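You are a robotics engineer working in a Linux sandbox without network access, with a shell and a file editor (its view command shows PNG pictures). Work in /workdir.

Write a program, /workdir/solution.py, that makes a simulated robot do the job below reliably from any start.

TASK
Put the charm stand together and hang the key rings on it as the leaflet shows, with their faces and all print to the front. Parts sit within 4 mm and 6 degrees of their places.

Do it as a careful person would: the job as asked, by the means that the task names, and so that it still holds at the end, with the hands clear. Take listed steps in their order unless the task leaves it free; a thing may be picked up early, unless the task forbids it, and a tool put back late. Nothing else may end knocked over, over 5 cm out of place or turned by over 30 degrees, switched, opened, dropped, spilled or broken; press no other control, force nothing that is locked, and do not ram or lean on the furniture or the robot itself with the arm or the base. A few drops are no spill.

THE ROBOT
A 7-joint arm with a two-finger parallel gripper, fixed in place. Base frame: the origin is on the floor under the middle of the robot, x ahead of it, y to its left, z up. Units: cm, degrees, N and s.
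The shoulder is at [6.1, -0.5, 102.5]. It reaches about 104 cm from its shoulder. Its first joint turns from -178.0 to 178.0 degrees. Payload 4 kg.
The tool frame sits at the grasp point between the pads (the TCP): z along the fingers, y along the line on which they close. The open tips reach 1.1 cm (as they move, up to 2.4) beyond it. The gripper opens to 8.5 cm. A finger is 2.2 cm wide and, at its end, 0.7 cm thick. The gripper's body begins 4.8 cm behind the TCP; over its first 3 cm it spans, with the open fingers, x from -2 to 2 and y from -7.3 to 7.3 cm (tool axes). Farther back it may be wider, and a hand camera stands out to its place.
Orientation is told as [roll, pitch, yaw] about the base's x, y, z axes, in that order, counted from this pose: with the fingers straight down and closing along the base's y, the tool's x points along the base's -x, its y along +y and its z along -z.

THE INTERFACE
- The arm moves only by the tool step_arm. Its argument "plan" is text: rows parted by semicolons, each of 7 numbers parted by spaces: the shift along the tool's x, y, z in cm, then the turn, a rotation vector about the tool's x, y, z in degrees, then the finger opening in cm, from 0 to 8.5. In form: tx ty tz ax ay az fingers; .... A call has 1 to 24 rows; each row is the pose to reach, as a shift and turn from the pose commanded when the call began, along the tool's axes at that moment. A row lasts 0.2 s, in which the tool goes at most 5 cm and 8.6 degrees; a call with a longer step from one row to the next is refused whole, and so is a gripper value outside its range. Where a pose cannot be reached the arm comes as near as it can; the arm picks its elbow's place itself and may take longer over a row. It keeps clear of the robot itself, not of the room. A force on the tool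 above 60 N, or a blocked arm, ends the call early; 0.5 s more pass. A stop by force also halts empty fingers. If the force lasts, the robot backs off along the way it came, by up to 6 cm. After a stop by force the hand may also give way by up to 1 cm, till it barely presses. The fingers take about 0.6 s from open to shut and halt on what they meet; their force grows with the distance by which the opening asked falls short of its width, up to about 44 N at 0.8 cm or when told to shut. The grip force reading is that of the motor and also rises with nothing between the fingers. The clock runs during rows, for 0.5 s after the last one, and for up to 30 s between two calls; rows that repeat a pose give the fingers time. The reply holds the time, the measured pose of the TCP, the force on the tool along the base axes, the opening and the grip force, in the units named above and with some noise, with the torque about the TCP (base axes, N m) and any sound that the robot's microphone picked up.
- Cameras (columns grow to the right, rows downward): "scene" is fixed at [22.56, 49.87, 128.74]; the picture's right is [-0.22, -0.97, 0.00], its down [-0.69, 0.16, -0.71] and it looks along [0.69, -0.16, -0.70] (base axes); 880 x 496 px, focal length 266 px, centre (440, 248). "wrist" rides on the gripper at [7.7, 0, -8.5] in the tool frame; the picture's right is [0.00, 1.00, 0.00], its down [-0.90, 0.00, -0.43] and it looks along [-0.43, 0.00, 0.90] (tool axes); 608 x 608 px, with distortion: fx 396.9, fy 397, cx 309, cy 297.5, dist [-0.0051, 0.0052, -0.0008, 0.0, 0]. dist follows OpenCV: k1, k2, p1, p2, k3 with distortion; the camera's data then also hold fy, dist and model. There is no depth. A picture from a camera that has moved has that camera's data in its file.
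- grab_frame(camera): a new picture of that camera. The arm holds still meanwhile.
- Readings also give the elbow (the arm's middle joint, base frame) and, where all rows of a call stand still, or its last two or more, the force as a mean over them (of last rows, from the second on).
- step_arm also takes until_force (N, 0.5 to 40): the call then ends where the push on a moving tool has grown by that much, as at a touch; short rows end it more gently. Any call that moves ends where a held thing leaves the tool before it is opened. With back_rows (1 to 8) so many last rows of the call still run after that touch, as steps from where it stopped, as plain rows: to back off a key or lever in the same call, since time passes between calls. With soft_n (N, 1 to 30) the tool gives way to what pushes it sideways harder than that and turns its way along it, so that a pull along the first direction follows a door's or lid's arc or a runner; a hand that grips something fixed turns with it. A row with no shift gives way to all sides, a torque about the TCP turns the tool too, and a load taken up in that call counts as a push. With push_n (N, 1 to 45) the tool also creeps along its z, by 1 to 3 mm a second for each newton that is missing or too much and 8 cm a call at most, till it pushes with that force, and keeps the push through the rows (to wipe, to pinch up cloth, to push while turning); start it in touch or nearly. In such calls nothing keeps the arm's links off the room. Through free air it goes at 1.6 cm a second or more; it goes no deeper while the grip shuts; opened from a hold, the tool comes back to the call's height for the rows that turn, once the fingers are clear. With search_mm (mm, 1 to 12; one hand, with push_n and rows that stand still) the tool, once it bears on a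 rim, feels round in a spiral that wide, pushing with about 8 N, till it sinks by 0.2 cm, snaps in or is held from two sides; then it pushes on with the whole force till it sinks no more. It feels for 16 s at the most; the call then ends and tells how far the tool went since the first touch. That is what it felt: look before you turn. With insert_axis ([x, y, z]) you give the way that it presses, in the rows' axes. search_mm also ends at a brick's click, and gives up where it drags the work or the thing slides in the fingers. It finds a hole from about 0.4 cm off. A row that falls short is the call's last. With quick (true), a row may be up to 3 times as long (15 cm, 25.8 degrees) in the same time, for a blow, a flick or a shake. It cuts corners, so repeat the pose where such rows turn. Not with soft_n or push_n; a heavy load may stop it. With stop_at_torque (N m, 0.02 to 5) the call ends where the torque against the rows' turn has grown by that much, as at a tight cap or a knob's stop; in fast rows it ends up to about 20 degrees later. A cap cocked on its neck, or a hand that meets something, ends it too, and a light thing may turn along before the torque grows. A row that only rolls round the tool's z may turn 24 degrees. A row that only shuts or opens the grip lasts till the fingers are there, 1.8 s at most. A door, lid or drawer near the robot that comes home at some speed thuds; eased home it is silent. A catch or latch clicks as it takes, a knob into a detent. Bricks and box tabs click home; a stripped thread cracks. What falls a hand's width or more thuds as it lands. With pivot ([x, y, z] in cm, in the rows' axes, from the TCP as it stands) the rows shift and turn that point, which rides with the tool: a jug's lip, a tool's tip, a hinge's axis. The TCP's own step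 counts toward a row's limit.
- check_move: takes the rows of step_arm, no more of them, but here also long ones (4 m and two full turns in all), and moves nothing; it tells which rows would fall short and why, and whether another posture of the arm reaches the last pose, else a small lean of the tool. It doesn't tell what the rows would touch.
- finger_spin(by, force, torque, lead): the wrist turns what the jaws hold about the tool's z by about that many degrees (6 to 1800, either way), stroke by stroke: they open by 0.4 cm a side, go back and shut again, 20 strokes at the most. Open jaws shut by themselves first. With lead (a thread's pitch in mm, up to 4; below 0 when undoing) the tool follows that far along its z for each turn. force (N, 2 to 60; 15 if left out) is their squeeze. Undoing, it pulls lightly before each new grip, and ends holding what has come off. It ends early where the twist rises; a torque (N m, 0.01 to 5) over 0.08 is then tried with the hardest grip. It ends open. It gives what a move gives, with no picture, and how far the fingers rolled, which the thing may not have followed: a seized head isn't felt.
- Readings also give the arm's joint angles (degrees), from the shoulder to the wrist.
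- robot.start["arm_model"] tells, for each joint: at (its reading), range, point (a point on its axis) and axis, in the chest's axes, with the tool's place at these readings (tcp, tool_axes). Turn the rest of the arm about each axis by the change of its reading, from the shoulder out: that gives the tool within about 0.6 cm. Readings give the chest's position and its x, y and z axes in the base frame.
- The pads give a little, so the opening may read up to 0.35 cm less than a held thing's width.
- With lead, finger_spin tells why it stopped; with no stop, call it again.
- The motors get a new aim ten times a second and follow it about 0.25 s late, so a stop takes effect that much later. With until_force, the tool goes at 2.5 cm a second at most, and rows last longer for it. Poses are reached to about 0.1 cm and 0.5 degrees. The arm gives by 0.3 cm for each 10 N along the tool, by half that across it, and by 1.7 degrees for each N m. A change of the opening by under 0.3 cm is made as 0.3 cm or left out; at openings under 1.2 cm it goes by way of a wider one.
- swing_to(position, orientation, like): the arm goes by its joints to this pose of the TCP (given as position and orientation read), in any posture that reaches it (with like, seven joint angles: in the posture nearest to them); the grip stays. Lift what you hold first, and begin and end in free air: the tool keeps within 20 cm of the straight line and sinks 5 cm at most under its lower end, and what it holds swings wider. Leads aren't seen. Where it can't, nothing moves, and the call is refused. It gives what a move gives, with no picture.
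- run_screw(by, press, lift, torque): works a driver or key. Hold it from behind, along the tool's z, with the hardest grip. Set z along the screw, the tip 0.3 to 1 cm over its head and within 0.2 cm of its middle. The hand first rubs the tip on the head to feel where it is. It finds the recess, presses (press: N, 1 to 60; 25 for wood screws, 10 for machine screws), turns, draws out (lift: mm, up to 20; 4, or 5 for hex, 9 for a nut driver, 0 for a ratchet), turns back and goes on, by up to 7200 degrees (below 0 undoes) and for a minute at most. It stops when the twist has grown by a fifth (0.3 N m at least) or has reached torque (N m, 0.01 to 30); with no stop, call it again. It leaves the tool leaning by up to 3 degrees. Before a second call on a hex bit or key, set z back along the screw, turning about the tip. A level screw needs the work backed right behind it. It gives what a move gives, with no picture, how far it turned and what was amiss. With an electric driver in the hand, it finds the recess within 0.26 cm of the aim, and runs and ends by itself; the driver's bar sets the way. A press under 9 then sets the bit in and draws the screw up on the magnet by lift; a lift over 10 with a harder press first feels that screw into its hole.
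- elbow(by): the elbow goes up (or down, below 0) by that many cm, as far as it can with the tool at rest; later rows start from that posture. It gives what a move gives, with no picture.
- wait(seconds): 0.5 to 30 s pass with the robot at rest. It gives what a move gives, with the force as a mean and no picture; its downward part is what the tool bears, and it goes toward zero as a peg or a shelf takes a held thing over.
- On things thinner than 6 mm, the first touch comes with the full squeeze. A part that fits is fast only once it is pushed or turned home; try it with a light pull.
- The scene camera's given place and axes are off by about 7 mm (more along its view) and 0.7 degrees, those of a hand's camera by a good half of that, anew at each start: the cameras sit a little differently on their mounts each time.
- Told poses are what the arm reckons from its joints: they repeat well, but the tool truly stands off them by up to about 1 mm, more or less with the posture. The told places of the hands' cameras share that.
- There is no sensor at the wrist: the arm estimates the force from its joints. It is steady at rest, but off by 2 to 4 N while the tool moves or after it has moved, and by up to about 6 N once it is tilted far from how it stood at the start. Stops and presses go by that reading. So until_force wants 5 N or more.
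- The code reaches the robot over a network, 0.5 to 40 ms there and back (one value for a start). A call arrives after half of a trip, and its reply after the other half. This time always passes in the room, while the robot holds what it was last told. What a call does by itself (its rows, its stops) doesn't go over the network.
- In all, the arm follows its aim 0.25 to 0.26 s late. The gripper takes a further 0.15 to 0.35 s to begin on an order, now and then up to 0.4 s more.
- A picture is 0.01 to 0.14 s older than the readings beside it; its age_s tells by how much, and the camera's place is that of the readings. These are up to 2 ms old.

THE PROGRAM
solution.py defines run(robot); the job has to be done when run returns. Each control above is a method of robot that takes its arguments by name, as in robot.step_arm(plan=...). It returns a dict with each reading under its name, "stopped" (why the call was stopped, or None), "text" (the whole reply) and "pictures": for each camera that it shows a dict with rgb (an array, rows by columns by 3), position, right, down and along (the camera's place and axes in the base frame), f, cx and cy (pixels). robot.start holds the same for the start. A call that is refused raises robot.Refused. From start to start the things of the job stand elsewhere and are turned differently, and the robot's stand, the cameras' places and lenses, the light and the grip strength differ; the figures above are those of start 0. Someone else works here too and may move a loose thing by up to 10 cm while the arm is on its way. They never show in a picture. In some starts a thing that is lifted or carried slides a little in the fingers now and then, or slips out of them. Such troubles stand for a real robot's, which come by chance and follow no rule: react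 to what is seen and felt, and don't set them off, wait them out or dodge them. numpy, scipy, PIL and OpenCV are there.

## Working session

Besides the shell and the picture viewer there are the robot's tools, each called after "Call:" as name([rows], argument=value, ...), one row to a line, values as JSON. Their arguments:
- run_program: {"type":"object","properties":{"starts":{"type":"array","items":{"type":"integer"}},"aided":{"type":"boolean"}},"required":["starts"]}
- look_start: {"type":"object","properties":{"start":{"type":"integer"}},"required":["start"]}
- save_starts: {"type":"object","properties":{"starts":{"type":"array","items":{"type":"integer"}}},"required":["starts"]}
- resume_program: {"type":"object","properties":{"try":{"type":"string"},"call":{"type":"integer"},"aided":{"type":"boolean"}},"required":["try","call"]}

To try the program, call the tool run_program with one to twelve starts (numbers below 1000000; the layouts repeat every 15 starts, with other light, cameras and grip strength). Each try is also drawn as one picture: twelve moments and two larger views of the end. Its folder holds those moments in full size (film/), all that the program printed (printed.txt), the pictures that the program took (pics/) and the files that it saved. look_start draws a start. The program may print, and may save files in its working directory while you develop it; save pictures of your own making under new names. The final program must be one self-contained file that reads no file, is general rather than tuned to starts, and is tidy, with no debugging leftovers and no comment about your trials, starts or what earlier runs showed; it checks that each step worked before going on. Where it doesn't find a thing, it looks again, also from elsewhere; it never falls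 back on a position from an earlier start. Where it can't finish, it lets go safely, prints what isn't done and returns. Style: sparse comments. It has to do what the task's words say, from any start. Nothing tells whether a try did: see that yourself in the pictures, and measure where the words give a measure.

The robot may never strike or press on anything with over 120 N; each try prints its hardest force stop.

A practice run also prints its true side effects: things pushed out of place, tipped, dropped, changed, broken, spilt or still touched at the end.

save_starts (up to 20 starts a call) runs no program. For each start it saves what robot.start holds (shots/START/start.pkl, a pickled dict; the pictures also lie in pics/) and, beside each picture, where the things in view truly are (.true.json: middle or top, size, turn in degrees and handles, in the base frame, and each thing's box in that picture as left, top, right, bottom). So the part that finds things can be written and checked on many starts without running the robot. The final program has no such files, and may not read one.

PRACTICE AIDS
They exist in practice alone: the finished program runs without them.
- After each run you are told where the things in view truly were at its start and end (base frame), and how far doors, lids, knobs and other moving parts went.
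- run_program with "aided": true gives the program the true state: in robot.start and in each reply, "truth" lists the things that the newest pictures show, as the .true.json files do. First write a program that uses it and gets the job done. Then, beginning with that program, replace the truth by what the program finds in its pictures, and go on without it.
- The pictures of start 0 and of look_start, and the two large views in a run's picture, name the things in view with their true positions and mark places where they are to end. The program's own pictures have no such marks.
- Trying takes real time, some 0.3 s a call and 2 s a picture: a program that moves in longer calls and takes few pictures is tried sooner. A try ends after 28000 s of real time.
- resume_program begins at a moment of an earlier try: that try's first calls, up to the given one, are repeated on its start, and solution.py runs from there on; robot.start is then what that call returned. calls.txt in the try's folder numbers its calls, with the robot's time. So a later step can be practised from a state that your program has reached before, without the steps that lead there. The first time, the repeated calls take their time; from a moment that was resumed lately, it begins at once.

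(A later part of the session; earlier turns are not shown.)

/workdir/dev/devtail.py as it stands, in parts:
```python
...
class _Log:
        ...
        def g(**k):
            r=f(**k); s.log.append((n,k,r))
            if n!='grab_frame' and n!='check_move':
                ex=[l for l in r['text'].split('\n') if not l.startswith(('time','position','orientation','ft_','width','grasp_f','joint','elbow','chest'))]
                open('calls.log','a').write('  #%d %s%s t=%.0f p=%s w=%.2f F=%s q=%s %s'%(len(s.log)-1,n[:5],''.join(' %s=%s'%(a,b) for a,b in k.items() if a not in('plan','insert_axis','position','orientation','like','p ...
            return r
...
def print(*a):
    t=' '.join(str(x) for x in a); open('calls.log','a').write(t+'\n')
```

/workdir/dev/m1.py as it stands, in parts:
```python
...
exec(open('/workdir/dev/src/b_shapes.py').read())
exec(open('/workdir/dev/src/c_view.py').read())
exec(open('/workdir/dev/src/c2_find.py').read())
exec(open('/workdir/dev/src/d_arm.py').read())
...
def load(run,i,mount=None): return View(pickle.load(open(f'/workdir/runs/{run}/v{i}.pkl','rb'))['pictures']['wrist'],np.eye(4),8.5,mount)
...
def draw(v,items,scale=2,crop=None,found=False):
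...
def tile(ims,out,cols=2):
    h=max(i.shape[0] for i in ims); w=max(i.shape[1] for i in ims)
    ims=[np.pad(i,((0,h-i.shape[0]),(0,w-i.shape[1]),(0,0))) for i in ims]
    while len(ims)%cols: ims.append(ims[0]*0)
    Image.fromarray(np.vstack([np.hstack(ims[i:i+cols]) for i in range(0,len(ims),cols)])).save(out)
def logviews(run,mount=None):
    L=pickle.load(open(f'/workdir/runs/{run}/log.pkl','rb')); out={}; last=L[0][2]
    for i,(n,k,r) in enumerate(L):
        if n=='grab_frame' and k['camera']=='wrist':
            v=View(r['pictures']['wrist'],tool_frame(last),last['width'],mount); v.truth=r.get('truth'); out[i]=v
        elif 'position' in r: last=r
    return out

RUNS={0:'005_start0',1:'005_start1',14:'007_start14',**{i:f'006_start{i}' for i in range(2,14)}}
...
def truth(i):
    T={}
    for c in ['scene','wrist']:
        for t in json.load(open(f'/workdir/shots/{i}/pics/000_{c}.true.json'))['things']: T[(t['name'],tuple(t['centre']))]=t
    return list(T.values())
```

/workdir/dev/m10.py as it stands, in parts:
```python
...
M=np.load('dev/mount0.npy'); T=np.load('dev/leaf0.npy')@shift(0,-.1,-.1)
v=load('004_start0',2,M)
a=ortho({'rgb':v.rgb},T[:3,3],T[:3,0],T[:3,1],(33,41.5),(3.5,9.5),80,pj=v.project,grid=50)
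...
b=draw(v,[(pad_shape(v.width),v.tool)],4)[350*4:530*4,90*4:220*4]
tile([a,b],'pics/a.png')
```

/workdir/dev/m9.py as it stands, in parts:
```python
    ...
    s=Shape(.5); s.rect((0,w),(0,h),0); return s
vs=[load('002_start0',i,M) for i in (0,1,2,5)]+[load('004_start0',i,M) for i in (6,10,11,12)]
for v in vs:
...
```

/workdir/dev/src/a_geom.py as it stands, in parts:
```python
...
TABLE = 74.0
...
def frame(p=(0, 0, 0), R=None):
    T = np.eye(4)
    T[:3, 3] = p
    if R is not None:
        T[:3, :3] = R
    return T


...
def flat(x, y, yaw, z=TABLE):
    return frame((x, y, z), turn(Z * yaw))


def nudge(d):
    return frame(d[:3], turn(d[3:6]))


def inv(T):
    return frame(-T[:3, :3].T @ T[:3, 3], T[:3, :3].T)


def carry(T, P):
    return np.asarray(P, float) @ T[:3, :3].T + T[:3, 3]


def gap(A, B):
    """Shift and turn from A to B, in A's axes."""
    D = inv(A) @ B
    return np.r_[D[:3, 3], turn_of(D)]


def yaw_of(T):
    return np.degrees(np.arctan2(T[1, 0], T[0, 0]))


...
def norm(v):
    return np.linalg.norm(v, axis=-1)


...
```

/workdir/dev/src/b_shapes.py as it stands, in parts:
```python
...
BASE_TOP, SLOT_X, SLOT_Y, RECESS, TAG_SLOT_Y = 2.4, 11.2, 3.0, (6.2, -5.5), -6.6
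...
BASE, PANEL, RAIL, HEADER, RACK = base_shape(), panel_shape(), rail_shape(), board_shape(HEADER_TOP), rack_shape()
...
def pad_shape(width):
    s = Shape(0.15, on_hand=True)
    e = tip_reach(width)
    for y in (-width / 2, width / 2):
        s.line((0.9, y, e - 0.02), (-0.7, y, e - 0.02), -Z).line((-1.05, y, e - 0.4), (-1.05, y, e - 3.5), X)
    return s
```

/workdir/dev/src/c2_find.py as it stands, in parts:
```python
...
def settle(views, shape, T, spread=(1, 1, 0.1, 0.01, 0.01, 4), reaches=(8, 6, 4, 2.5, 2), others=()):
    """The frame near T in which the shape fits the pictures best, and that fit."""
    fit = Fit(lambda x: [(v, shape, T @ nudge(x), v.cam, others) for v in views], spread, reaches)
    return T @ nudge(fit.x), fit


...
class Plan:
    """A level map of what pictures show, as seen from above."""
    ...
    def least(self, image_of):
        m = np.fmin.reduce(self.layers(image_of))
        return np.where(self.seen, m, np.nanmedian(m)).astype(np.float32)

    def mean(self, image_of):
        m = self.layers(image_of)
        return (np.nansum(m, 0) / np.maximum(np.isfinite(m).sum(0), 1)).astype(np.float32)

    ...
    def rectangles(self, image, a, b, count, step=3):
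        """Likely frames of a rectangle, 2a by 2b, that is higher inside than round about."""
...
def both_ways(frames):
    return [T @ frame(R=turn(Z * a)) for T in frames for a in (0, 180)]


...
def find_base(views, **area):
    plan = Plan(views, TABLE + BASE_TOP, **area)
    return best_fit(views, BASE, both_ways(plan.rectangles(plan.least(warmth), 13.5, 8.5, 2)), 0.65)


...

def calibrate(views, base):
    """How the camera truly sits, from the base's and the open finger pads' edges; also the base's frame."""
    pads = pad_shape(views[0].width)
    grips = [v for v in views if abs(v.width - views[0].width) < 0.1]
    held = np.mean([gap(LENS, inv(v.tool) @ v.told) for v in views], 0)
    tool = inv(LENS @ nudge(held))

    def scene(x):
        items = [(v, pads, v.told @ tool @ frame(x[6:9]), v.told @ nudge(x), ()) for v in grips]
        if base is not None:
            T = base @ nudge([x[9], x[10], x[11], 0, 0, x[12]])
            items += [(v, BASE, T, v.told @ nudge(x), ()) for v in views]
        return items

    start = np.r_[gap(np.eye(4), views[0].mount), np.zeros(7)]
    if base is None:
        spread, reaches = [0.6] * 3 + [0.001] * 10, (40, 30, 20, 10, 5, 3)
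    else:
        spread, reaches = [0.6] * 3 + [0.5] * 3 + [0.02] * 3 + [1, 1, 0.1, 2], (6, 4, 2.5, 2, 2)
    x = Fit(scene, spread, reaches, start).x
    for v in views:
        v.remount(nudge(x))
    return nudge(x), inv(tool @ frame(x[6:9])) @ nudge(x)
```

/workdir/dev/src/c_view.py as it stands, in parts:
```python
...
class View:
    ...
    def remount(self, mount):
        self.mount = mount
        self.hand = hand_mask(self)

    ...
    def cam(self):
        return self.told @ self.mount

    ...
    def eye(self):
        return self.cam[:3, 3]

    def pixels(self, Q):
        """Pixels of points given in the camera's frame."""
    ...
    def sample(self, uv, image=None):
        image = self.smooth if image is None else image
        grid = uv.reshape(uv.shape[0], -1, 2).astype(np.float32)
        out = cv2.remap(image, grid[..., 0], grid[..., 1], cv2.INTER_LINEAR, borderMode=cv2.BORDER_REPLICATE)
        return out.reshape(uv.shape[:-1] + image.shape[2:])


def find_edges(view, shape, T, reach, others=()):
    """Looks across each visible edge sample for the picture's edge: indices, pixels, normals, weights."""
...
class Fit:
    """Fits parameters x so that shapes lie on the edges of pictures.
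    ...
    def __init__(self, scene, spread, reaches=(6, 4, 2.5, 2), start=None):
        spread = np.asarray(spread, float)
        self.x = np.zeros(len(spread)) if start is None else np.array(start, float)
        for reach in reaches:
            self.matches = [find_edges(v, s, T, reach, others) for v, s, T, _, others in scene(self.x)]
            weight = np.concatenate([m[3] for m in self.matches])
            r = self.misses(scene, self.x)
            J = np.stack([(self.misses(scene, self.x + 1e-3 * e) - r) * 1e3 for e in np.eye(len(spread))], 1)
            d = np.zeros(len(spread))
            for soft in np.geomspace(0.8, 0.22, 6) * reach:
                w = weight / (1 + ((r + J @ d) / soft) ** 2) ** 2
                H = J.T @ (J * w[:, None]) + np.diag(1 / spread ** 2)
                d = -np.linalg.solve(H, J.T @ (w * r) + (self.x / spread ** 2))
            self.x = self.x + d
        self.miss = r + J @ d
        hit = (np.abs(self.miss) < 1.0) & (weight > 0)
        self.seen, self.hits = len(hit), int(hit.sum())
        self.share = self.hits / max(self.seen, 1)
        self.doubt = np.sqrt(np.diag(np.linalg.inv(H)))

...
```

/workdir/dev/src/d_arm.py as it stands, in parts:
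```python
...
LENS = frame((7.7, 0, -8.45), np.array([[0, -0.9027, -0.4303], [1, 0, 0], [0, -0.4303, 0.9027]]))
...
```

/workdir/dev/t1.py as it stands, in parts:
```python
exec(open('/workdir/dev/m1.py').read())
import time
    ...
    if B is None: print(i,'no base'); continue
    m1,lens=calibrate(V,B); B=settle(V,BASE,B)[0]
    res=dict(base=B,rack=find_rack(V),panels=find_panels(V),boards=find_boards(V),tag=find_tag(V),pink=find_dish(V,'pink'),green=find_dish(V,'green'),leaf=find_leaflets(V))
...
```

View /workdir/start0/pics/000_scene.png

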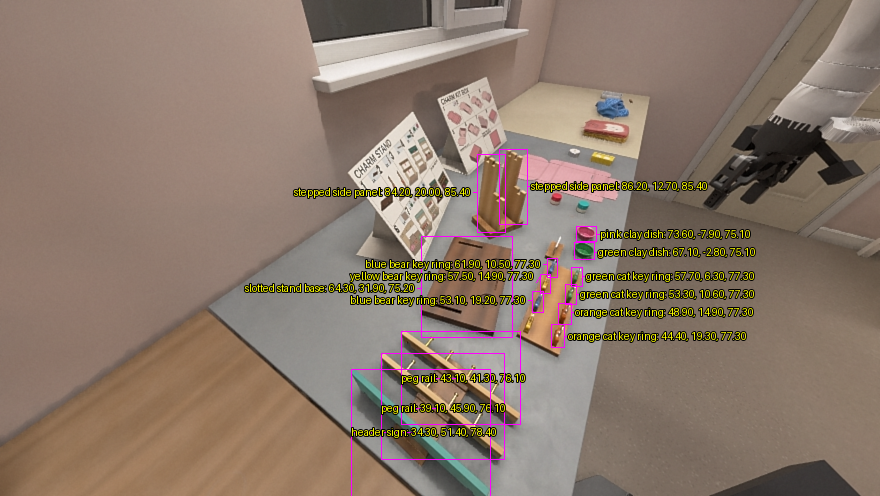

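```bash
cd /workdir; cat > dev/t2.py <<'E'
exec(open('/workdir/dev/m1.py').read())
ims=[]
for i in map(int,sys.argv[1:]):
    V=list(logviews(RUNS[i]).values()); tr=truth(i)
    m0,_=calibrate(V,None)
    plan=Plan(V,TABLE+BASE_TOP); m=plan.least(warmth)
    t=[t for t in tr if 'base' in t['name']][0]; ref=flat(*t['centre'][:2],t['yaw'])
    R=plan.rectangles(m,13.5,8.5,2)
    for T in both_ways(R):
        U,f=settle(V,BASE,T,reaches=(7,4,2.5)); print(i,gap(ref,T).round(1)[[0,1,5]],gap(ref,U).round(1)[[0,1,5]],round(f.share,2),f.seen)
    ims.append((np.clip((m[::-1]+.1)/.9,0,1)*255).astype(np.uint8)[...,None].repeat(3,2))
tile(ims,'pics/a.png',3)
E
python3 dev/t2.py 0 3 8 10 13 14
```

```text
0 [ 1.00e-01 -3.00e-01 -1.78e+02] [   0.4   -0.3 -179.3] 0.28 1902
0 [ 0.1 -0.3  2. ] [ 0.5 -0.3  0.7] 0.43 1915
0 [-47.2  27.7 161. ] [-47.5  29.1 167.5] 0.21 310
0 [-47.2  27.7 -19. ] [-47.5  29.1 -12.5] 0.17 381
3 [-0.8 -0.4 -3. ] [-0.8 -1.  -0.3] 0.41 2060
3 [ -0.8  -0.4 177. ] [ -0.8  -0.7 177.8] 0.21 2101
3 [ 37.4 -40.8 -24. ] [ 37.8 -40.9 -26.8] 0.16 424
3 [ 37.4 -40.8 156. ] [ 37.8 -40.9 153.2] 0.16 432
8 [  0.4  -0.3 179. ] [ 6.000e-01 -1.000e-01  1.791e+02] 0.25 1801
8 [ 0.4 -0.3 -1. ] [ 0.6  0.  -0.6] 0.43 1887
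8 [-9.20e+00 -1.00e-01  1.79e+02] [  -8.9   -0.4 -179.8] 0.18 1594
8 [-9.2 -0.1 -1. ] [-8.9 -0.4  0.4] 0.17 1707
10 [ 0.3  0.2 -1. ] [0.3 0.5 0. ] 0.61 1506
10 [  0.3   0.2 179. ] [  0.3   0.5 180. ] 0.36 1642
10 [ 41.1 -32.2 -28. ] [ 41.2 -32.5 -31.5] 0.17 434
10 [ 41.1 -32.2 152. ] [ 41.1 -32.6 148.5] 0.14 438
13 [   0.2    0.4 -179. ] [ 1.000e-01  4.000e-01 -1.794e+02] 0.41 1837
13 [0.2 0.4 1. ] [0.1 0.4 0.5] 0.65 1875
13 [ 24.6  24.2 178. ] [ 24.2  24.2 176.4] 0.14 1176
13 [24.6 24.2 -2. ] [24.2 24.2 -3. ] 0.13 1220
14 [-0.4 -0.1  0. ] [-0.7 -0.3  0.2] 0.56 1788
14 [-4.0e-01 -1.0e-01  1.8e+02] [ -0.7  -0.2 180. ] 0.36 1785
14 [25.  45.5 78. ] [23.5 46.2 74.2] 0.17 471
14 [  25.    45.5 -102. ] [  23.5   46.2 -105.8] 0.17 475
```

```bash
cd /workdir; python3 - <<'E'
s=open('dev/src/c2_find.py').read()
i=s.index('def calibrate(')
s=s[:i]+'''def calibrate(views):
    """Finds how the camera truly sits from the base and the open finger pads, or None if the base isn't seen.

    Gives the camera's frame within its told one and within the true tool frame."""
    pads = pad_shape(views[0].width)
    lens = LENS @ nudge(np.mean([gap(LENS, inv(v.tool) @ v.told) for v in views], 0))

    def scene(base, x):
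        T = base @ nudge([x[9], x[10], x[11], 0, 0, x[12]])
        return [item for v in views for item in ((v, pads, v.told @ inv(lens) @ frame(x[6:9]), v.told @ nudge(x), ()),
                                                 (v, BASE, T, v.told @ nudge(x), ()))]

    plan = Plan(views, TABLE + BASE_TOP)
    bases = both_ways(plan.rectangles(plan.least(warmth), 13.5, 8.5, 2))
    spread = np.array([0.6] * 3 + [0.5] * 3 + [0.02] * 3 + [1, 1, 0.1, 2])
    loose = np.where(np.arange(13) // 3 == 2, 1.0, spread)
    fits = [(Fit(lambda x: scene(T, x), loose, (10, 8, 6, 4, 2.5)), T) for T in bases]
    fit, base = max(fits, key=lambda f: f[0].hits)
    if fit.share < 0.55:
        return None
    x = Fit(lambda x: scene(base, x), spread, (6, 4, 2.5, 2, 2), fit.x * (loose == spread)).x
    for v in views:
        v.remount(nudge(x))
    return nudge(x), frame(-x[6:9]) @ lens @ nudge(x)
'''
open('dev/src/c2_find.py','w').write(s)
E
cat > dev/t2.py <<'E'
exec(open('/workdir/dev/m1.py').read())
import time
np.set_printoptions(suppress=True,linewidth=200)
for i in map(int,sys.argv[1:]):
    t0=time.time()
    V=list(logviews(RUNS[i]).values()); tr=truth(i)
    r=calibrate(V)
    if r is None: print(i,'none'); continue
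    t=[t for t in tr if 'base' in t['name']][0]; ref=flat(*t['centre'][:2],t['yaw'])
    B=find_base(V); B,f=settle(V,BASE,B)
    v=V[1]; p=pad_shape(v.width); U,g=settle(V[1:2],p,v.cam@inv(r[1]),spread=[.001]*6,reaches=(2,))
    print(i,gap(np.eye(4),r[0]).round(2),gap(LENS,r[1]).round(2),gap(ref,B).round(2),round(f.share,2),round(g.share,2),round(time.time()-t0))
    np.save(f'dev/mount{i}.npy',r[0])
E
cp dev/mount0.npy dev/mount0_fine.npy; python3 dev/t2.py 0 1 2 3 4 5 6 > /tmp/a.txt & python3 dev/t2.py 7 8 9 10 11 12 13 14 > /tmp/b.txt; wait; cat /tmp/a.txt /tmp/b.txt
```

```text
0 none
1 [-0.24  0.69 -0.02  0.27  0.29  0.26] [-0.29  0.44  0.    0.32  0.34  0.19] [ 0.09 -0.03 -0.03 -0.   -0.   -0.38] 0.94 0.5 5
2 [ 0.03 -0.51 -0.17 -0.06 -0.11  0.04] [ 0.03 -0.55 -0.14 -0.15 -0.07  0.03] [-0.02  0.14  0.04  0.   -0.01  0.01] 0.94 0.5 3
3 none
4 [ 0.07  0.3   0.13 -0.15 -0.22  0.15] [ 0.07  0.37  0.13 -0.08 -0.28  0.18] [ 0.13 -0.06 -0.07 -0.    0.   -0.1 ] 0.92 0.35 6
5 [-0.03 -0.26  0.58  0.05  0.16  0.16] [ 0.03 -0.31  0.61  0.1   0.19  0.22] [ 0.3   0.02 -0.06 -0.    0.   -0.24] 0.99 0.33 5
6 [ 0.01  0.44 -0.99  0.52  0.34  0.45] [-0.05  0.49 -0.91  0.52  0.28  0.49] [-0.17 -0.11 -0.1   0.   -0.   -0.62] 0.85 0.02 4
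7 [-0.28 -0.03 -0.54  0.3   0.39 -0.19] [-0.29 -0.1  -0.5   0.2   0.36 -0.17] [ 0.11 -0.04 -0.06 -0.   -0.    0.18] 0.97 0.57 5
8 none
9 [ 0.07 -0.03  0.46  0.16 -0.26 -0.05] [ 0.01 -0.03  0.48  0.11 -0.31 -0.1 ] [ 0.04  0.11 -0.06  0.    0.   -0.11] 1.0 1.0 5
10 [-0.01 -0.17  0.23  0.23 -0.12 -0.47] [-0.03 -0.09  0.23  0.2  -0.15 -0.45] [ 0.11 -0.05 -0.03 -0.    0.   -0.04] 0.9 0.67 3
11 [ 0.1  -0.3   0.48 -0.33 -0.22 -0.24] [ 0.04 -0.3   0.48 -0.35 -0.19 -0.27] [ 0.   -0.14 -0.15  0.   -0.   -0.19] 0.99 0.5 6
12 [ 0.18 -0.07  0.23  0.26  0.01 -0.21] [ 0.26 -0.05  0.25  0.25 -0.04 -0.17] [ 0.06  0.06 -0.1  -0.    0.    0.05] 1.0 0.3 3
13 [-0.08  0.02  0.21 -0.16 -0.13 -0.33] [-0.06  0.11  0.21 -0.12 -0.11 -0.36] [ 0.2   0.15 -0.03 -0.   -0.    0.35] 0.91 0.0 5
14 [ 0.08  0.04  0.15  0.42 -0.4  -0.66] [ 0.08  0.12  0.16  0.44 -0.29 -0.78] [-0.07 -0.01 -0.07 -0.    0.    0.51] 0.96 1.0 2
```

```bash
cd /workdir; cat > dev/t3.py <<'E'
exec(open('/workdir/dev/m1.py').read())
np.set_printoptions(suppress=True,linewidth=200)
ims=[]
for i in [0,6,13,9]:
    m=np.load('dev/mount0_fine.npy' if i==0 else f'dev/mount{i}.npy')
    V=list(logviews(RUNS[i],m).values())
    print(i,[round(v.width,2) for v in V],[gap(LENS,inv(v.tool)@v.told).round(2) for v in V[:2]])
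    v=V[1]; im=draw(v,[(pad_shape(v.width),v.tool)],2)
    ims.append(im[700:1216:1,:])
tile([cv2.resize(i,None,fx=.8,fy=.8,interpolation=cv2.INTER_AREA) for i in ims],'pics/a.png',1)
E
python3 dev/t3.py
```

```text
0 [8.53, 8.53, 8.53, 8.53, 8.53] [array([-0.03, -0.03,  0.04, -0.01, -0.06, -0.06]), array([-0.08,  0.01,  0.05, -0.08,  0.03, -0.04])]
6 [8.52, 8.52, 8.52, 8.52, 8.52] [array([-0.08,  0.01,  0.08, -0.  , -0.02,  0.05]), array([-0.09,  0.05,  0.1 ,  0.05, -0.08,  0.03])]
13 [8.51, 8.51, 8.51, 8.51, 8.51] [array([-0.01,  0.1 ,  0.01,  0.04,  0.07, -0.01]), array([ 0.05,  0.09,  0.  ,  0.1 , -0.02, -0.03])]
9 [8.53, 8.53, 8.53, 8.53, 8.53] [array([-0.06, -0.02,  0.05, -0.01, -0.03, -0.  ]), array([-0.09,  0.02,  0.01, -0.03, -0.05, -0.03])]
```

View /workdir/pics/a.png

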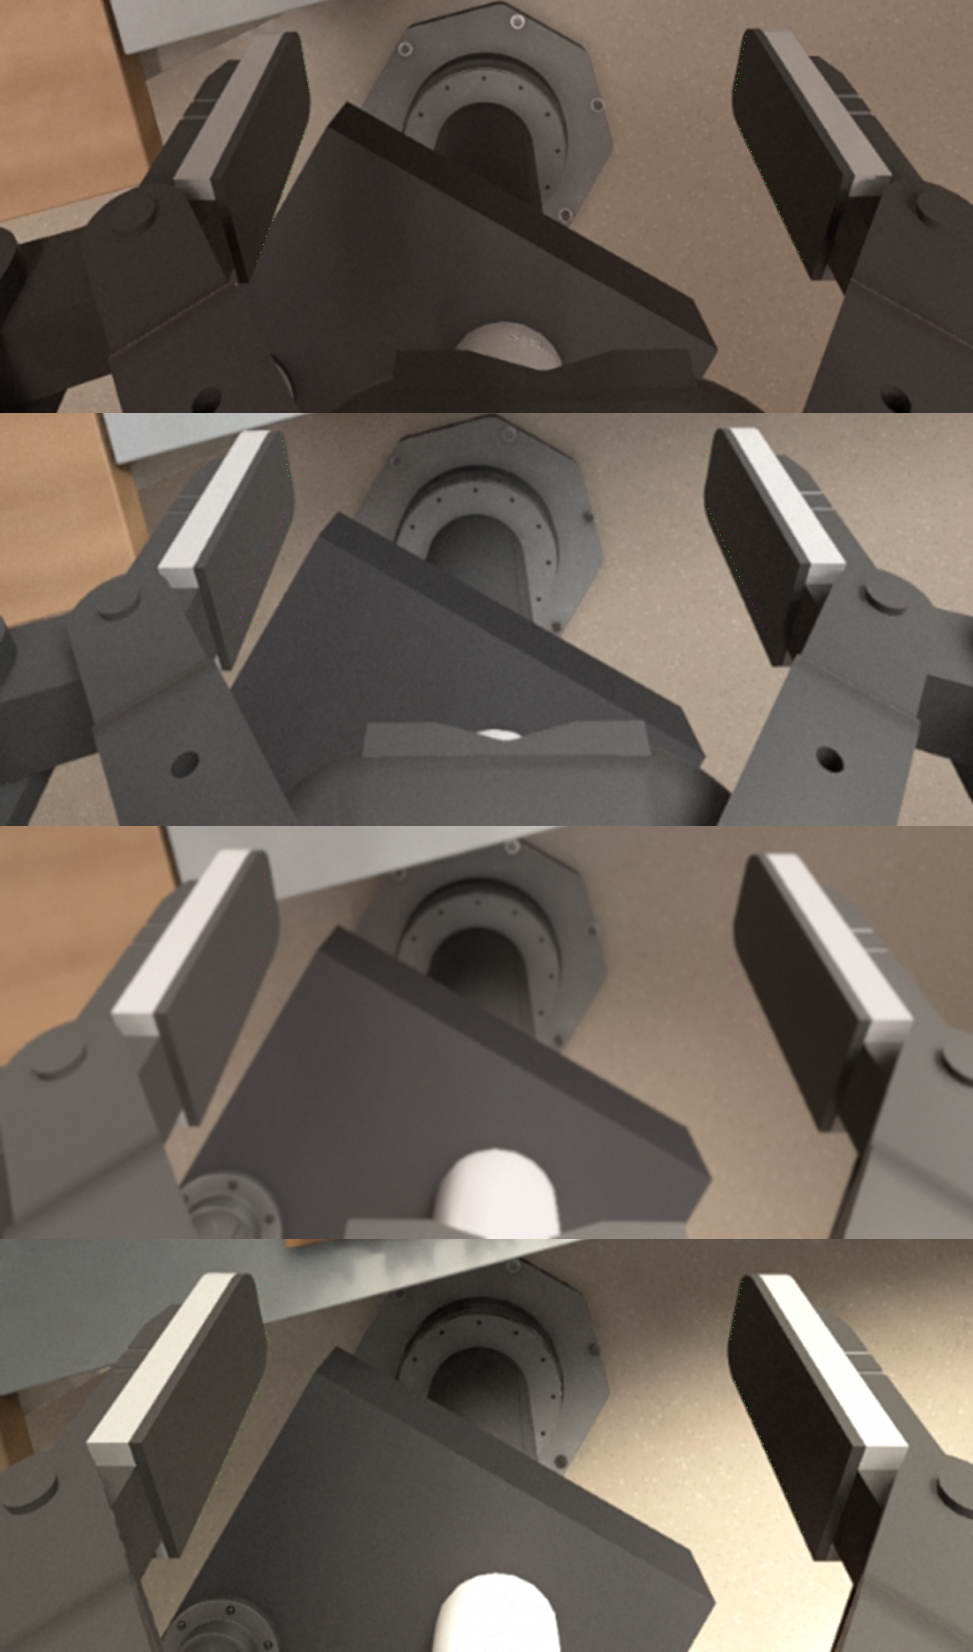

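```bash
cd /workdir; python3 - <<'E'
s=open('dev/src/c2_find.py').read()
i=s.index('def calibrate(')
s=s[:i]+'''def lens_shift(views, pads, lens):
    """The shift of the camera from `lens` (its frame on the tool) that puts the pads on their edges."""
    light = [cv2.GaussianBlur(np.log(v.smooth.mean(2) + 20), (0, 0), 1.5) for v in views]
    slope = np.mean([np.clip(np.stack(np.gradient(m)[::-1], -1), -0.08, 0.08) for m in light], 0)
    span = np.arange(-1.4, 1.41, 0.07)
    shifts = np.stack(np.meshgrid(span, span, 1.3 * span[::2]), -1).reshape(-1, 1, 3)
    view, Q = views[0], carry(inv(lens), pads.P)
    along = view.pixels(carry(inv(lens), pads.P + 0.05 * pads.T)) - view.pixels(Q)
    n = along[:, ::-1] * (-1, 1) / norm(along)[:, None]
    n *= -np.sign(((view.pixels(carry(inv(lens), pads.P + 0.05 * pads.D)) - view.pixels(Q)) * n).sum(1))[:, None]
    uv = view.pixels(Q - shifts).transpose(1, 0, 2)
    score = np.concatenate([(view.sample(part, slope) * n[:, None]).sum(2) for part in np.array_split(uv, 4, 1)], 1)
    return shifts[sum(score[pads.edge == e].mean(0) for e in np.unique(pads.edge)).argmax(), 0]


def calibrate(views):
    """Finds how the camera truly sits from the base and the open finger pads, or None if the base isn't seen.

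    Gives the camera's frame within its told one and within the true tool frame."""
    pads = pad_shape(views[0].width)
    lens = LENS @ nudge(np.mean([gap(LENS, inv(v.tool) @ v.told) for v in views], 0))

    def scene(base, x):
        T = base @ nudge([x[9], x[10], x[11], 0, 0, x[12]])
        return [item for v in views for item in ((v, pads, v.told @ inv(lens) @ frame(x[6:9]), v.told @ nudge(x), ()),
                                                 (v, BASE, T, v.told @ nudge(x), ()))]

    start = np.r_[lens_shift(views, pads, lens), np.zeros(10)]
    for v in views:
        v.remount(nudge(start))
    plan = Plan(views, TABLE + BASE_TOP)
    spread = [0.6] * 3 + [0.5] * 3 + [0.02] * 3 + [1, 1, 0.1, 2]
    fits = [Fit(lambda x: scene(T, x), spread, (10, 8, 6, 4, 2.5, 2), start)
            for T in both_ways(plan.rectangles(plan.least(warmth), 13.5, 8.5, 2))]
    fit = max(fits, key=lambda f: f.share)
    if fit.share < 0.65:
        return None
    for v in views:
        v.remount(nudge(fit.x))
    return nudge(fit.x), frame(-fit.x[6:9]) @ lens @ nudge(fit.x)
'''
open('dev/src/c2_find.py','w').write(s)
E
export OMP_NUM_THREADS=1 OPENBLAS_NUM_THREADS=1; python3 dev/t2.py 0 1 2 3 4 5 6 > /tmp/a.txt & python3 dev/t2.py 7 8 9 10 11 12 13 14 > /tmp/b.txt; wait; cat /tmp/a.txt /tmp/b.txt
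```

```text
0 [-0.37 -0.12 -0.64  0.15 -0.34  0.4 ] [-0.44 -0.12 -0.61  0.1  -0.34  0.33] [-0.13  0.14 -0.03  0.    0.    0.32] 0.98 1.0 3
1 [-0.29  0.75  0.07  0.22  0.33  0.27] [-0.34  0.49  0.1   0.27  0.37  0.2 ] [ 0.02  0.03 -0.11 -0.    0.   -0.41] 0.95 1.0 2
2 [-0.01 -0.44 -0.   -0.01 -0.12  0.04] [-0.02 -0.47  0.02 -0.09 -0.07  0.03] [-0.01  0.09 -0.14  0.   -0.01  0.02] 0.93 1.0 2
3 [-0.12  0.29 -0.99 -0.44  0.12 -0.08] [-0.07  0.28 -0.96 -0.43  0.16 -0.09] [-0.09 -0.03 -0.09  0.   -0.   -0.19] 0.98 1.0 3
4 [ 0.09  0.41  0.18 -0.09 -0.3   0.15] [ 0.1   0.49  0.18 -0.02 -0.36  0.18] [ 0.09  0.01 -0.1  -0.   -0.   -0.07] 0.93 0.95 3
5 [-0.13 -0.02  0.63  0.26  0.17  0.13] [-0.09 -0.05  0.65  0.31  0.21  0.18] [ 0.2   0.02 -0.06 -0.01 -0.   -0.2 ] 1.0 1.0 3
6 [-0.06  0.02 -1.06  0.11  0.16  0.31] [-0.11  0.07 -0.96  0.1   0.11  0.35] [-0.03  0.09 -0.11 -0.   -0.01 -0.43] 0.92 1.0 2
7 [-0.25 -0.03 -0.48  0.26  0.35 -0.19] [-0.26 -0.09 -0.45  0.15  0.32 -0.18] [ 0.09 -0.07 -0.11 -0.   -0.    0.18] 0.98 1.0 3
8 [-0.17 -0.01 -0.31  0.07 -0.41  0.3 ] [-0.15  0.06 -0.32  0.05 -0.36  0.28] [ 0.09  0.08 -0.08 -0.01 -0.   -0.15] 1.0 1.0 3
9 [ 0.08 -0.02  0.45  0.17 -0.26 -0.04] [ 0.01 -0.01  0.47  0.13 -0.32 -0.09] [ 0.04  0.11 -0.05  0.    0.   -0.11] 1.0 1.0 3
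10 [ 0.   -0.23  0.34  0.17 -0.14 -0.5 ] [-0.03 -0.16  0.35  0.14 -0.17 -0.48] [ 0.09 -0.09 -0.19 -0.    0.   -0.02] 0.9 1.0 2
11 [ 0.14 -0.23  0.44 -0.25 -0.24 -0.22] [ 0.09 -0.23  0.44 -0.27 -0.21 -0.26] [-0.02 -0.12 -0.1   0.   -0.   -0.19] 0.98 1.0 3
12 [ 0.14 -0.03  0.17  0.29  0.04 -0.22] [ 0.22  0.01  0.18  0.28 -0.01 -0.18] [ 0.05  0.02 -0.01 -0.    0.    0.05] 1.0 1.0 2
13 [-0.26 -0.03  0.36 -0.25 -0.07 -0.39] [-0.24  0.05  0.36 -0.2  -0.05 -0.43] [ 0.12  0.06 -0.23  0.   -0.    0.36] 0.92 1.0 3
14 none
```

```bash
cd /workdir; cat > dev/t3.py <<'E'
exec(open('/workdir/dev/m1.py').read())
np.set_printoptions(suppress=True,linewidth=200)
i=14
V=list(logviews(RUNS[i]).values())
lens = LENS @ nudge(np.mean([gap(LENS, inv(v.tool) @ v.told) for v in V], 0))
print(lens_shift(V,pad_shape(8.53),lens), [v.width for v in V])
tile([cv2.resize(v.rgb,None,fx=.6,fy=.6,interpolation=cv2.INTER_AREA) for v in V],'pics/a.png',3)
E
python3 dev/t3.py
```

```text
[ 0.07  -0.07   0.182] [8.51, 8.51, 8.51, 8.51, 8.51]
```

View /workdir/pics/a.png

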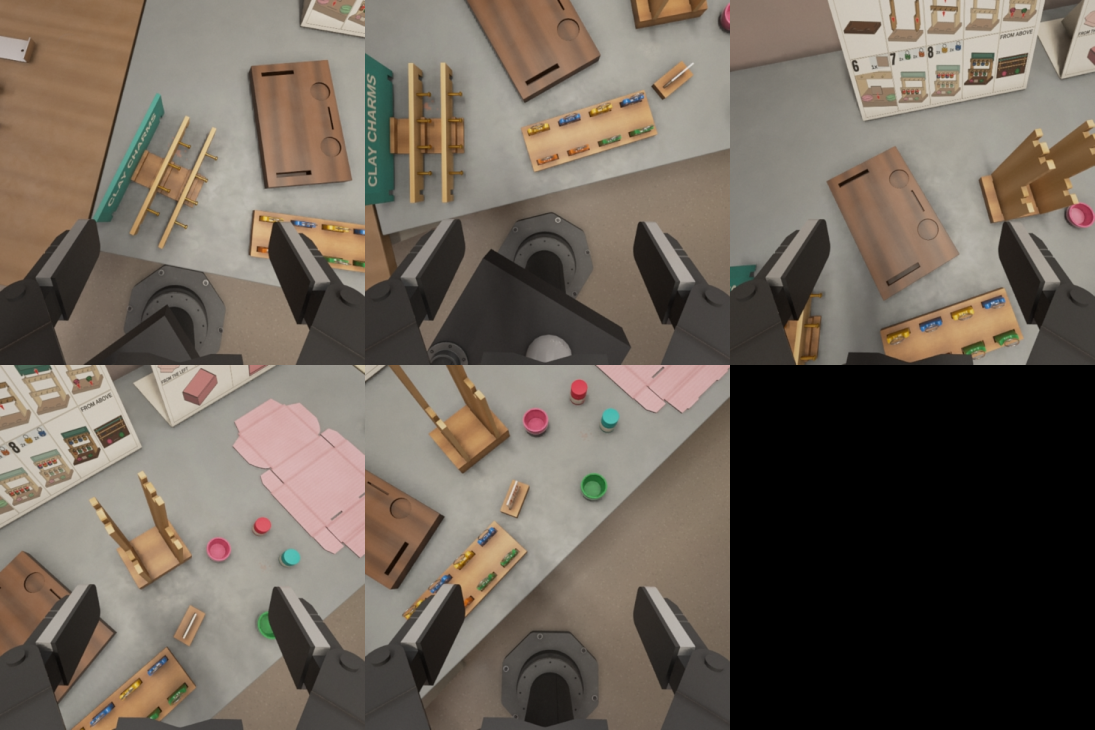

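```bash
cd /workdir; cat > dev/t3.py <<'E'
exec(open('/workdir/dev/m1.py').read())
np.set_printoptions(suppress=True,linewidth=200)
i=14
views=list(logviews(RUNS[i]).values())
pads = pad_shape(views[0].width)
lens = LENS @ nudge(np.mean([gap(LENS, inv(v.tool) @ v.told) for v in views], 0))
def scene(base, x):
    T = base @ nudge([x[9], x[10], x[11], 0, 0, x[12]])
    return [item for v in views for item in ((v, pads, v.told @ inv(lens) @ frame(x[6:9]), v.told @ nudge(x), ()),
                                             (v, BASE, T, v.told @ nudge(x), ()))]
start = np.r_[lens_shift(views, pads, lens), np.zeros(10)]
for v in views: v.remount(nudge(start))
plan = Plan(views, TABLE + BASE_TOP)
spread = [0.6] * 3 + [0.5] * 3 + [0.02] * 3 + [1, 1, 0.1, 2]
for T in both_ways(plan.rectangles(plan.least(warmth), 13.5, 8.5, 2)):
    f=Fit(lambda x: scene(T, x), spread, (10, 8, 6, 4, 2.5, 2), start)
    print(T[:3,3].round(1),round(yaw_of(T)),f.x.round(2),f.share,f.hits,[round(float((np.abs(m[3])>0).mean()),2) for m in f.matches if len(m[3])])
E
python3 dev/t3.py
```

```text
[61.2 37.5 74. ] 60 [ 0.1   0.03  0.16  0.43 -0.45 -0.63 -0.    0.01 -0.01  0.37  0.1  -0.08  0.46] 0.5359382537385432 1111 [1.0, 0.28, 1.0, 0.55, 1.0, 0.94, 1.0, 0.88, 1.0, 0.5]
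[61.2 37.5 74. ] -120 [ 0.1   0.03  0.16  0.43 -0.43 -0.65 -0.    0.01 -0.01 -0.35 -0.1  -0.09  0.46] 0.41382667964946446 850 [1.0, 0.19, 1.0, 0.34, 1.0, 0.57, 1.0, 0.64, 1.0, 0.4]
[34.5 82.3 74. ] 138 [ 0.12  0.    0.17  0.29 -0.55 -0.58  0.    0.    0.    1.77  1.43 -0.   -2.38] 0.4453227931488801 338 [1.0, 0.09, 1.0, 1.0, 1.0, 1.0]
[34.5 82.3 74. ] -42 [ 0.13  0.01  0.17  0.33 -0.56 -0.57  0.    0.   -0.   -1.7  -1.52 -0.01 -3.08] 0.49738903394255873 381 [1.0, 0.2, 1.0, 1.0, 1.0, 1.0]
```

```bash
cd /workdir; cat >> dev/t3.py <<'E'
T=both_ways(plan.rectangles(plan.least(warmth), 13.5, 8.5, 2))[0]
t=[t for t in truth(14) if 'base' in t['name']][0]; print(t)
x=start
for r in (10,8,6,4,2.5,2,6,4,2.5,2):
    f=Fit(lambda x: scene(T, x), spread, (r,), x); x=f.x; print(r,x.round(2),round(f.share,2))
E
python3 dev/t3.py | tail -11
```

```text
{'name': 'slotted stand base', 'centre': [61.3, 37.9, 75.2], 'size': [27.0, 17.0, 2.4], 'yaw': 60.0, 'tilt': 0, 'foot_top_z': [74.0, 76.4], 'box': [167, 419, 385, 565]}
10 [ 0.12  0.07  0.16  0.4  -0.4  -0.59 -0.03  0.04 -0.02  0.25  0.05 -0.05  0.42] 0.89
8 [ 0.12  0.07  0.16  0.45 -0.43 -0.64 -0.03  0.03 -0.01  0.33  0.07 -0.08  0.49] 0.9
6 [ 0.12  0.06  0.16  0.45 -0.44 -0.64 -0.03  0.02 -0.01  0.33  0.07 -0.08  0.5 ] 0.88
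4 [ 0.11  0.06  0.16  0.44 -0.44 -0.65 -0.02  0.02 -0.01  0.33  0.08 -0.09  0.51] 0.84
2.5 [ 0.11  0.04  0.16  0.39 -0.46 -0.64 -0.01  0.01 -0.01  0.33  0.12 -0.08  0.5 ] 0.67
2 [ 0.1   0.03  0.16  0.43 -0.45 -0.63 -0.    0.01 -0.01  0.37  0.1  -0.08  0.46] 0.54
6 [ 0.12  0.06  0.16  0.45 -0.44 -0.65 -0.03  0.02 -0.01  0.33  0.07 -0.09  0.5 ] 0.86
4 [ 0.11  0.06  0.16  0.44 -0.44 -0.65 -0.02  0.02 -0.01  0.33  0.08 -0.09  0.51] 0.84
2.5 [ 0.11  0.03  0.16  0.38 -0.46 -0.64 -0.01  0.01 -0.01  0.33  0.12 -0.08  0.5 ] 0.67
2 [ 0.1   0.03  0.16  0.43 -0.45 -0.63 -0.    0.01 -0.01  0.36  0.1  -0.08  0.46] 0.53
```

```bash
cd /workdir; python3 - <<'E'
s=open('dev/src/c_view.py').read()
s=s.replace("self.matches = [find_edges(v, s, T, reach, others) for v, s, T, _, others in scene(self.x)]","self.matches = [find_edges(v, s, v.cam @ inv(cam) @ T, reach, others)\n                            for v, s, T, cam, others in scene(self.x)]")
open('dev/src/c_view.py','w').write(s)
E
export OMP_NUM_THREADS=1 OPENBLAS_NUM_THREADS=1; python3 dev/t2.py 0 1 2 3 4 5 6 > /tmp/a.txt & python3 dev/t2.py 7 8 9 10 11 12 13 14 > /tmp/b.txt; wait; cat /tmp/a.txt /tmp/b.txt
sed -i 's/^    m0,_=calibrate(V,None)$/    m0=m1=calibrate(V)[0]/; s/^    m1,lens=calibrate(V,B); B=settle(V,BASE,B)\[0\]$//; s/{gap(np.eye(4),m0)\[:3\].round(2)} {gap(np.eye(4),m1).round(2)}\\n   //' dev/t1.py
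python3 dev/t1.py 0 1 2 3 4 5 6 > /tmp/a.txt & python3 dev/t1.py 7 8 9 10 11 12 13 14 > /tmp/b.txt; wait; cat /tmp/a.txt /tmp/b.txt
```

```text
0 [-0.36 -0.12 -0.65  0.1  -0.38  0.38] [-0.43 -0.13 -0.62  0.05 -0.39  0.31] [-0.18  0.12 -0.02  0.01  0.    0.34] 0.98 1.0 3
1 [-0.3   0.76  0.07  0.29  0.32  0.3 ] [-0.33  0.51  0.09  0.35  0.36  0.22] [ 0.08  0.   -0.12 -0.   -0.   -0.41] 0.95 1.0 3
2 [-0.02 -0.44 -0.   -0.01 -0.12  0.04] [-0.02 -0.47  0.02 -0.09 -0.07  0.03] [-0.01  0.09 -0.13  0.   -0.01  0.02] 0.93 1.0 3
3 [-0.11  0.26 -0.97 -0.5   0.15 -0.05] [-0.07  0.27 -0.96 -0.5   0.19 -0.06] [-0.09  0.01 -0.1   0.   -0.   -0.21] 1.0 1.0 3
4 [ 0.09  0.41  0.18 -0.08 -0.3   0.15] [ 0.1   0.5   0.18 -0.01 -0.36  0.19] [ 0.09  0.   -0.09 -0.   -0.   -0.07] 0.92 0.95 3
5 [-0.13 -0.02  0.63  0.27  0.16  0.13] [-0.09 -0.05  0.65  0.32  0.2   0.18] [ 0.2   0.04 -0.06 -0.01 -0.   -0.2 ] 1.0 1.0 3
6 [-0.07  0.03 -1.06  0.11  0.17  0.3 ] [-0.11  0.07 -0.96  0.11  0.11  0.35] [-0.03  0.1  -0.11 -0.   -0.01 -0.42] 0.92 1.0 2
7 [-0.26 -0.03 -0.48  0.27  0.38 -0.21] [-0.27 -0.09 -0.45  0.16  0.35 -0.19] [ 0.1  -0.06 -0.13 -0.   -0.    0.18] 0.97 1.0 3
8 [-0.16 -0.01 -0.31  0.07 -0.43  0.3 ] [-0.15  0.06 -0.32  0.04 -0.38  0.28] [ 0.07  0.08 -0.08 -0.01 -0.   -0.14] 1.0 1.0 3
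9 [ 0.07 -0.02  0.46  0.16 -0.27 -0.05] [ 0.01 -0.02  0.48  0.12 -0.32 -0.1 ] [ 0.04  0.11 -0.06  0.    0.   -0.11] 1.0 1.0 3
10 [ 0.   -0.23  0.34  0.18 -0.15 -0.51] [-0.03 -0.16  0.35  0.15 -0.18 -0.49] [ 0.1  -0.11 -0.18 -0.    0.   -0.01] 0.91 1.0 2
11 [ 0.14 -0.23  0.44 -0.27 -0.24 -0.23] [ 0.09 -0.23  0.44 -0.28 -0.22 -0.27] [-0.01 -0.12 -0.1   0.   -0.   -0.19] 0.98 1.0 3
12 [ 0.14 -0.03  0.17  0.29  0.04 -0.22] [ 0.22  0.01  0.18  0.28 -0.   -0.18] [ 0.05  0.02 -0.01 -0.    0.    0.05] 1.0 1.0 2
13 [-0.25 -0.03  0.36 -0.22 -0.08 -0.41] [-0.24  0.06  0.36 -0.18 -0.06 -0.44] [ 0.1   0.06 -0.23  0.   -0.    0.37] 0.92 1.0 3
14 [ 0.11  0.04  0.15  0.44 -0.44 -0.65] [ 0.09  0.12  0.16  0.46 -0.33 -0.76] [-0.05 -0.01 -0.09 -0.    0.    0.52] 0.95 1.0 2
0  base:0.22/0.3 rack:0.08/-0.2 panels:0.27/-0.1 boards:0.16/0.3 tag:0.13/0.6 pink:0.26 green:0.21 leaf:NONE pots 2 t 11
1  base:0.08/-0.4 rack:0.13/-0.5 panels:0.11/0.3 boards:0.06/0.5 tag:0.24/-0.1 pink:0.07 green:0.05 leaf:NONE pots 4 t 11
2  base:0.09/0.0 rack:0.10/0.3 panels:0.12/-0.5 boards:NONE tag:0.29/0.6 pink:0.09 green:0.06 leaf:NONE pots 3 t 11
3  base:0.09/-0.2 rack:0.06/-0.4 panels:0.04/-0.5 boards:0.07/0.3 tag:0.26/-0.3 pink:0.05 green:0.09 leaf:NONE pots 2 t 12
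4  base:0.09/-0.1 rack:0.12/0.2 panels:0.06/-0.4 boards:0.10/0.3 tag:0.23/-0.1 pink:0.04 green:0.08 leaf:NONE pots 2 t 12
5  base:0.20/-0.2 rack:0.18/0.2 panels:NONE boards:0.14/-0.2 tag:0.19/-0.2 pink:0.20 green:0.09 leaf:NONE pots 2 t 11
6  base:0.10/-0.4 rack:0.08/-0.1 panels:0.04/-0.5 boards:NONE tag:0.14/-0.2 pink:0.54 green:0.51 leaf:NONE pots 3 t 11
7  base:0.12/0.2 rack:0.15/-0.2 panels:0.20/-0.9 boards:0.08/-0.4 tag:0.25/0.3 pink:0.11 green:0.11 leaf:NONE pots 2 t 11
8  base:0.11/-0.1 rack:0.15/-0.3 panels:0.05/-0.4 boards:0.11/0.3 tag:0.22/-0.1 pink:0.10 green:0.09 leaf:NONE pots 2 t 12
9  base:0.12/-0.1 rack:0.10/-0.2 panels:0.01/-0.3 boards:0.07/-0.5 tag:0.28/0.2 pink:0.48 green:0.07 leaf:NONE pots 3 t 12
10  base:0.15/-0.0 rack:0.07/0.2 panels:0.07/-0.1 boards:0.15/-0.2 tag:0.14/-0.3 pink:0.08 green:0.09 leaf:NONE pots 2 t 12
11  base:0.12/-0.2 rack:0.07/0.0 panels:0.06/-0.5 boards:0.09/0.3 tag:0.20/-0.4 pink:0.02 green:0.04 leaf:NONE pots 2 t 13
12  base:0.05/0.0 rack:0.13/-0.0 panels:0.13/-0.5 boards:0.07/-0.1 tag:0.15/0.2 pink:0.42 green:0.09 leaf:NONE pots 1 t 11
13  base:0.11/0.4 rack:0.13/-0.2 panels:0.11/-0.8 boards:0.08/-0.1 tag:0.24/0.3 pink:0.02 green:0.09 leaf:NONE pots 2 t 12
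14  base:0.05/0.5 rack:0.12/-0.1 panels:0.03/0.1 boards:0.08/-0.5 tag:0.21/0.3 pink:0.02 green:0.08 leaf:NONE pots 2 t 12
```

```bash
cd /workdir; ls runs/002_start0 runs/004_start0; python3 - <<'E'
exec(open('/workdir/dev/m1.py').read())
import glob
ims=[]
for run in ['002_start0','004_start0']:
    for f in sorted(glob.glob(f'runs/{run}/v*.pkl'),key=lambda f:int(f.split('/v')[-1][:-4])):
        i=int(f.split('/v')[-1][:-4]); v=load(run,i); im=cv2.resize(v.rgb,(200,200),interpolation=cv2.INTER_AREA); cv2.putText(im,f'{run[:3]}-{i}',(3,15),0,.5,(255,255,0)); ims.append(im)
tile(ims,'pics/a.png',6)
E
```

```text
runs/002_start0:
calls.txt
film
film.png
pics
printed.txt
solution.py
v0.pkl
v1.pkl
v2.pkl
v3.pkl
v4.pkl
v5.pkl

runs/004_start0:
calls.txt
film
film.png
pics
printed.txt
solution.py
v0.pkl
v1.pkl
v10.pkl
v11.pkl
v12.pkl
v13.pkl
v14.pkl
v15.pkl
v16.pkl
v17.pkl
v18.pkl
v19.pkl
v2.pkl
v20.pkl
v21.pkl
v3.pkl
v4.pkl
v5.pkl
v6.pkl
v7.pkl
v8.pkl
v9.pkl
```

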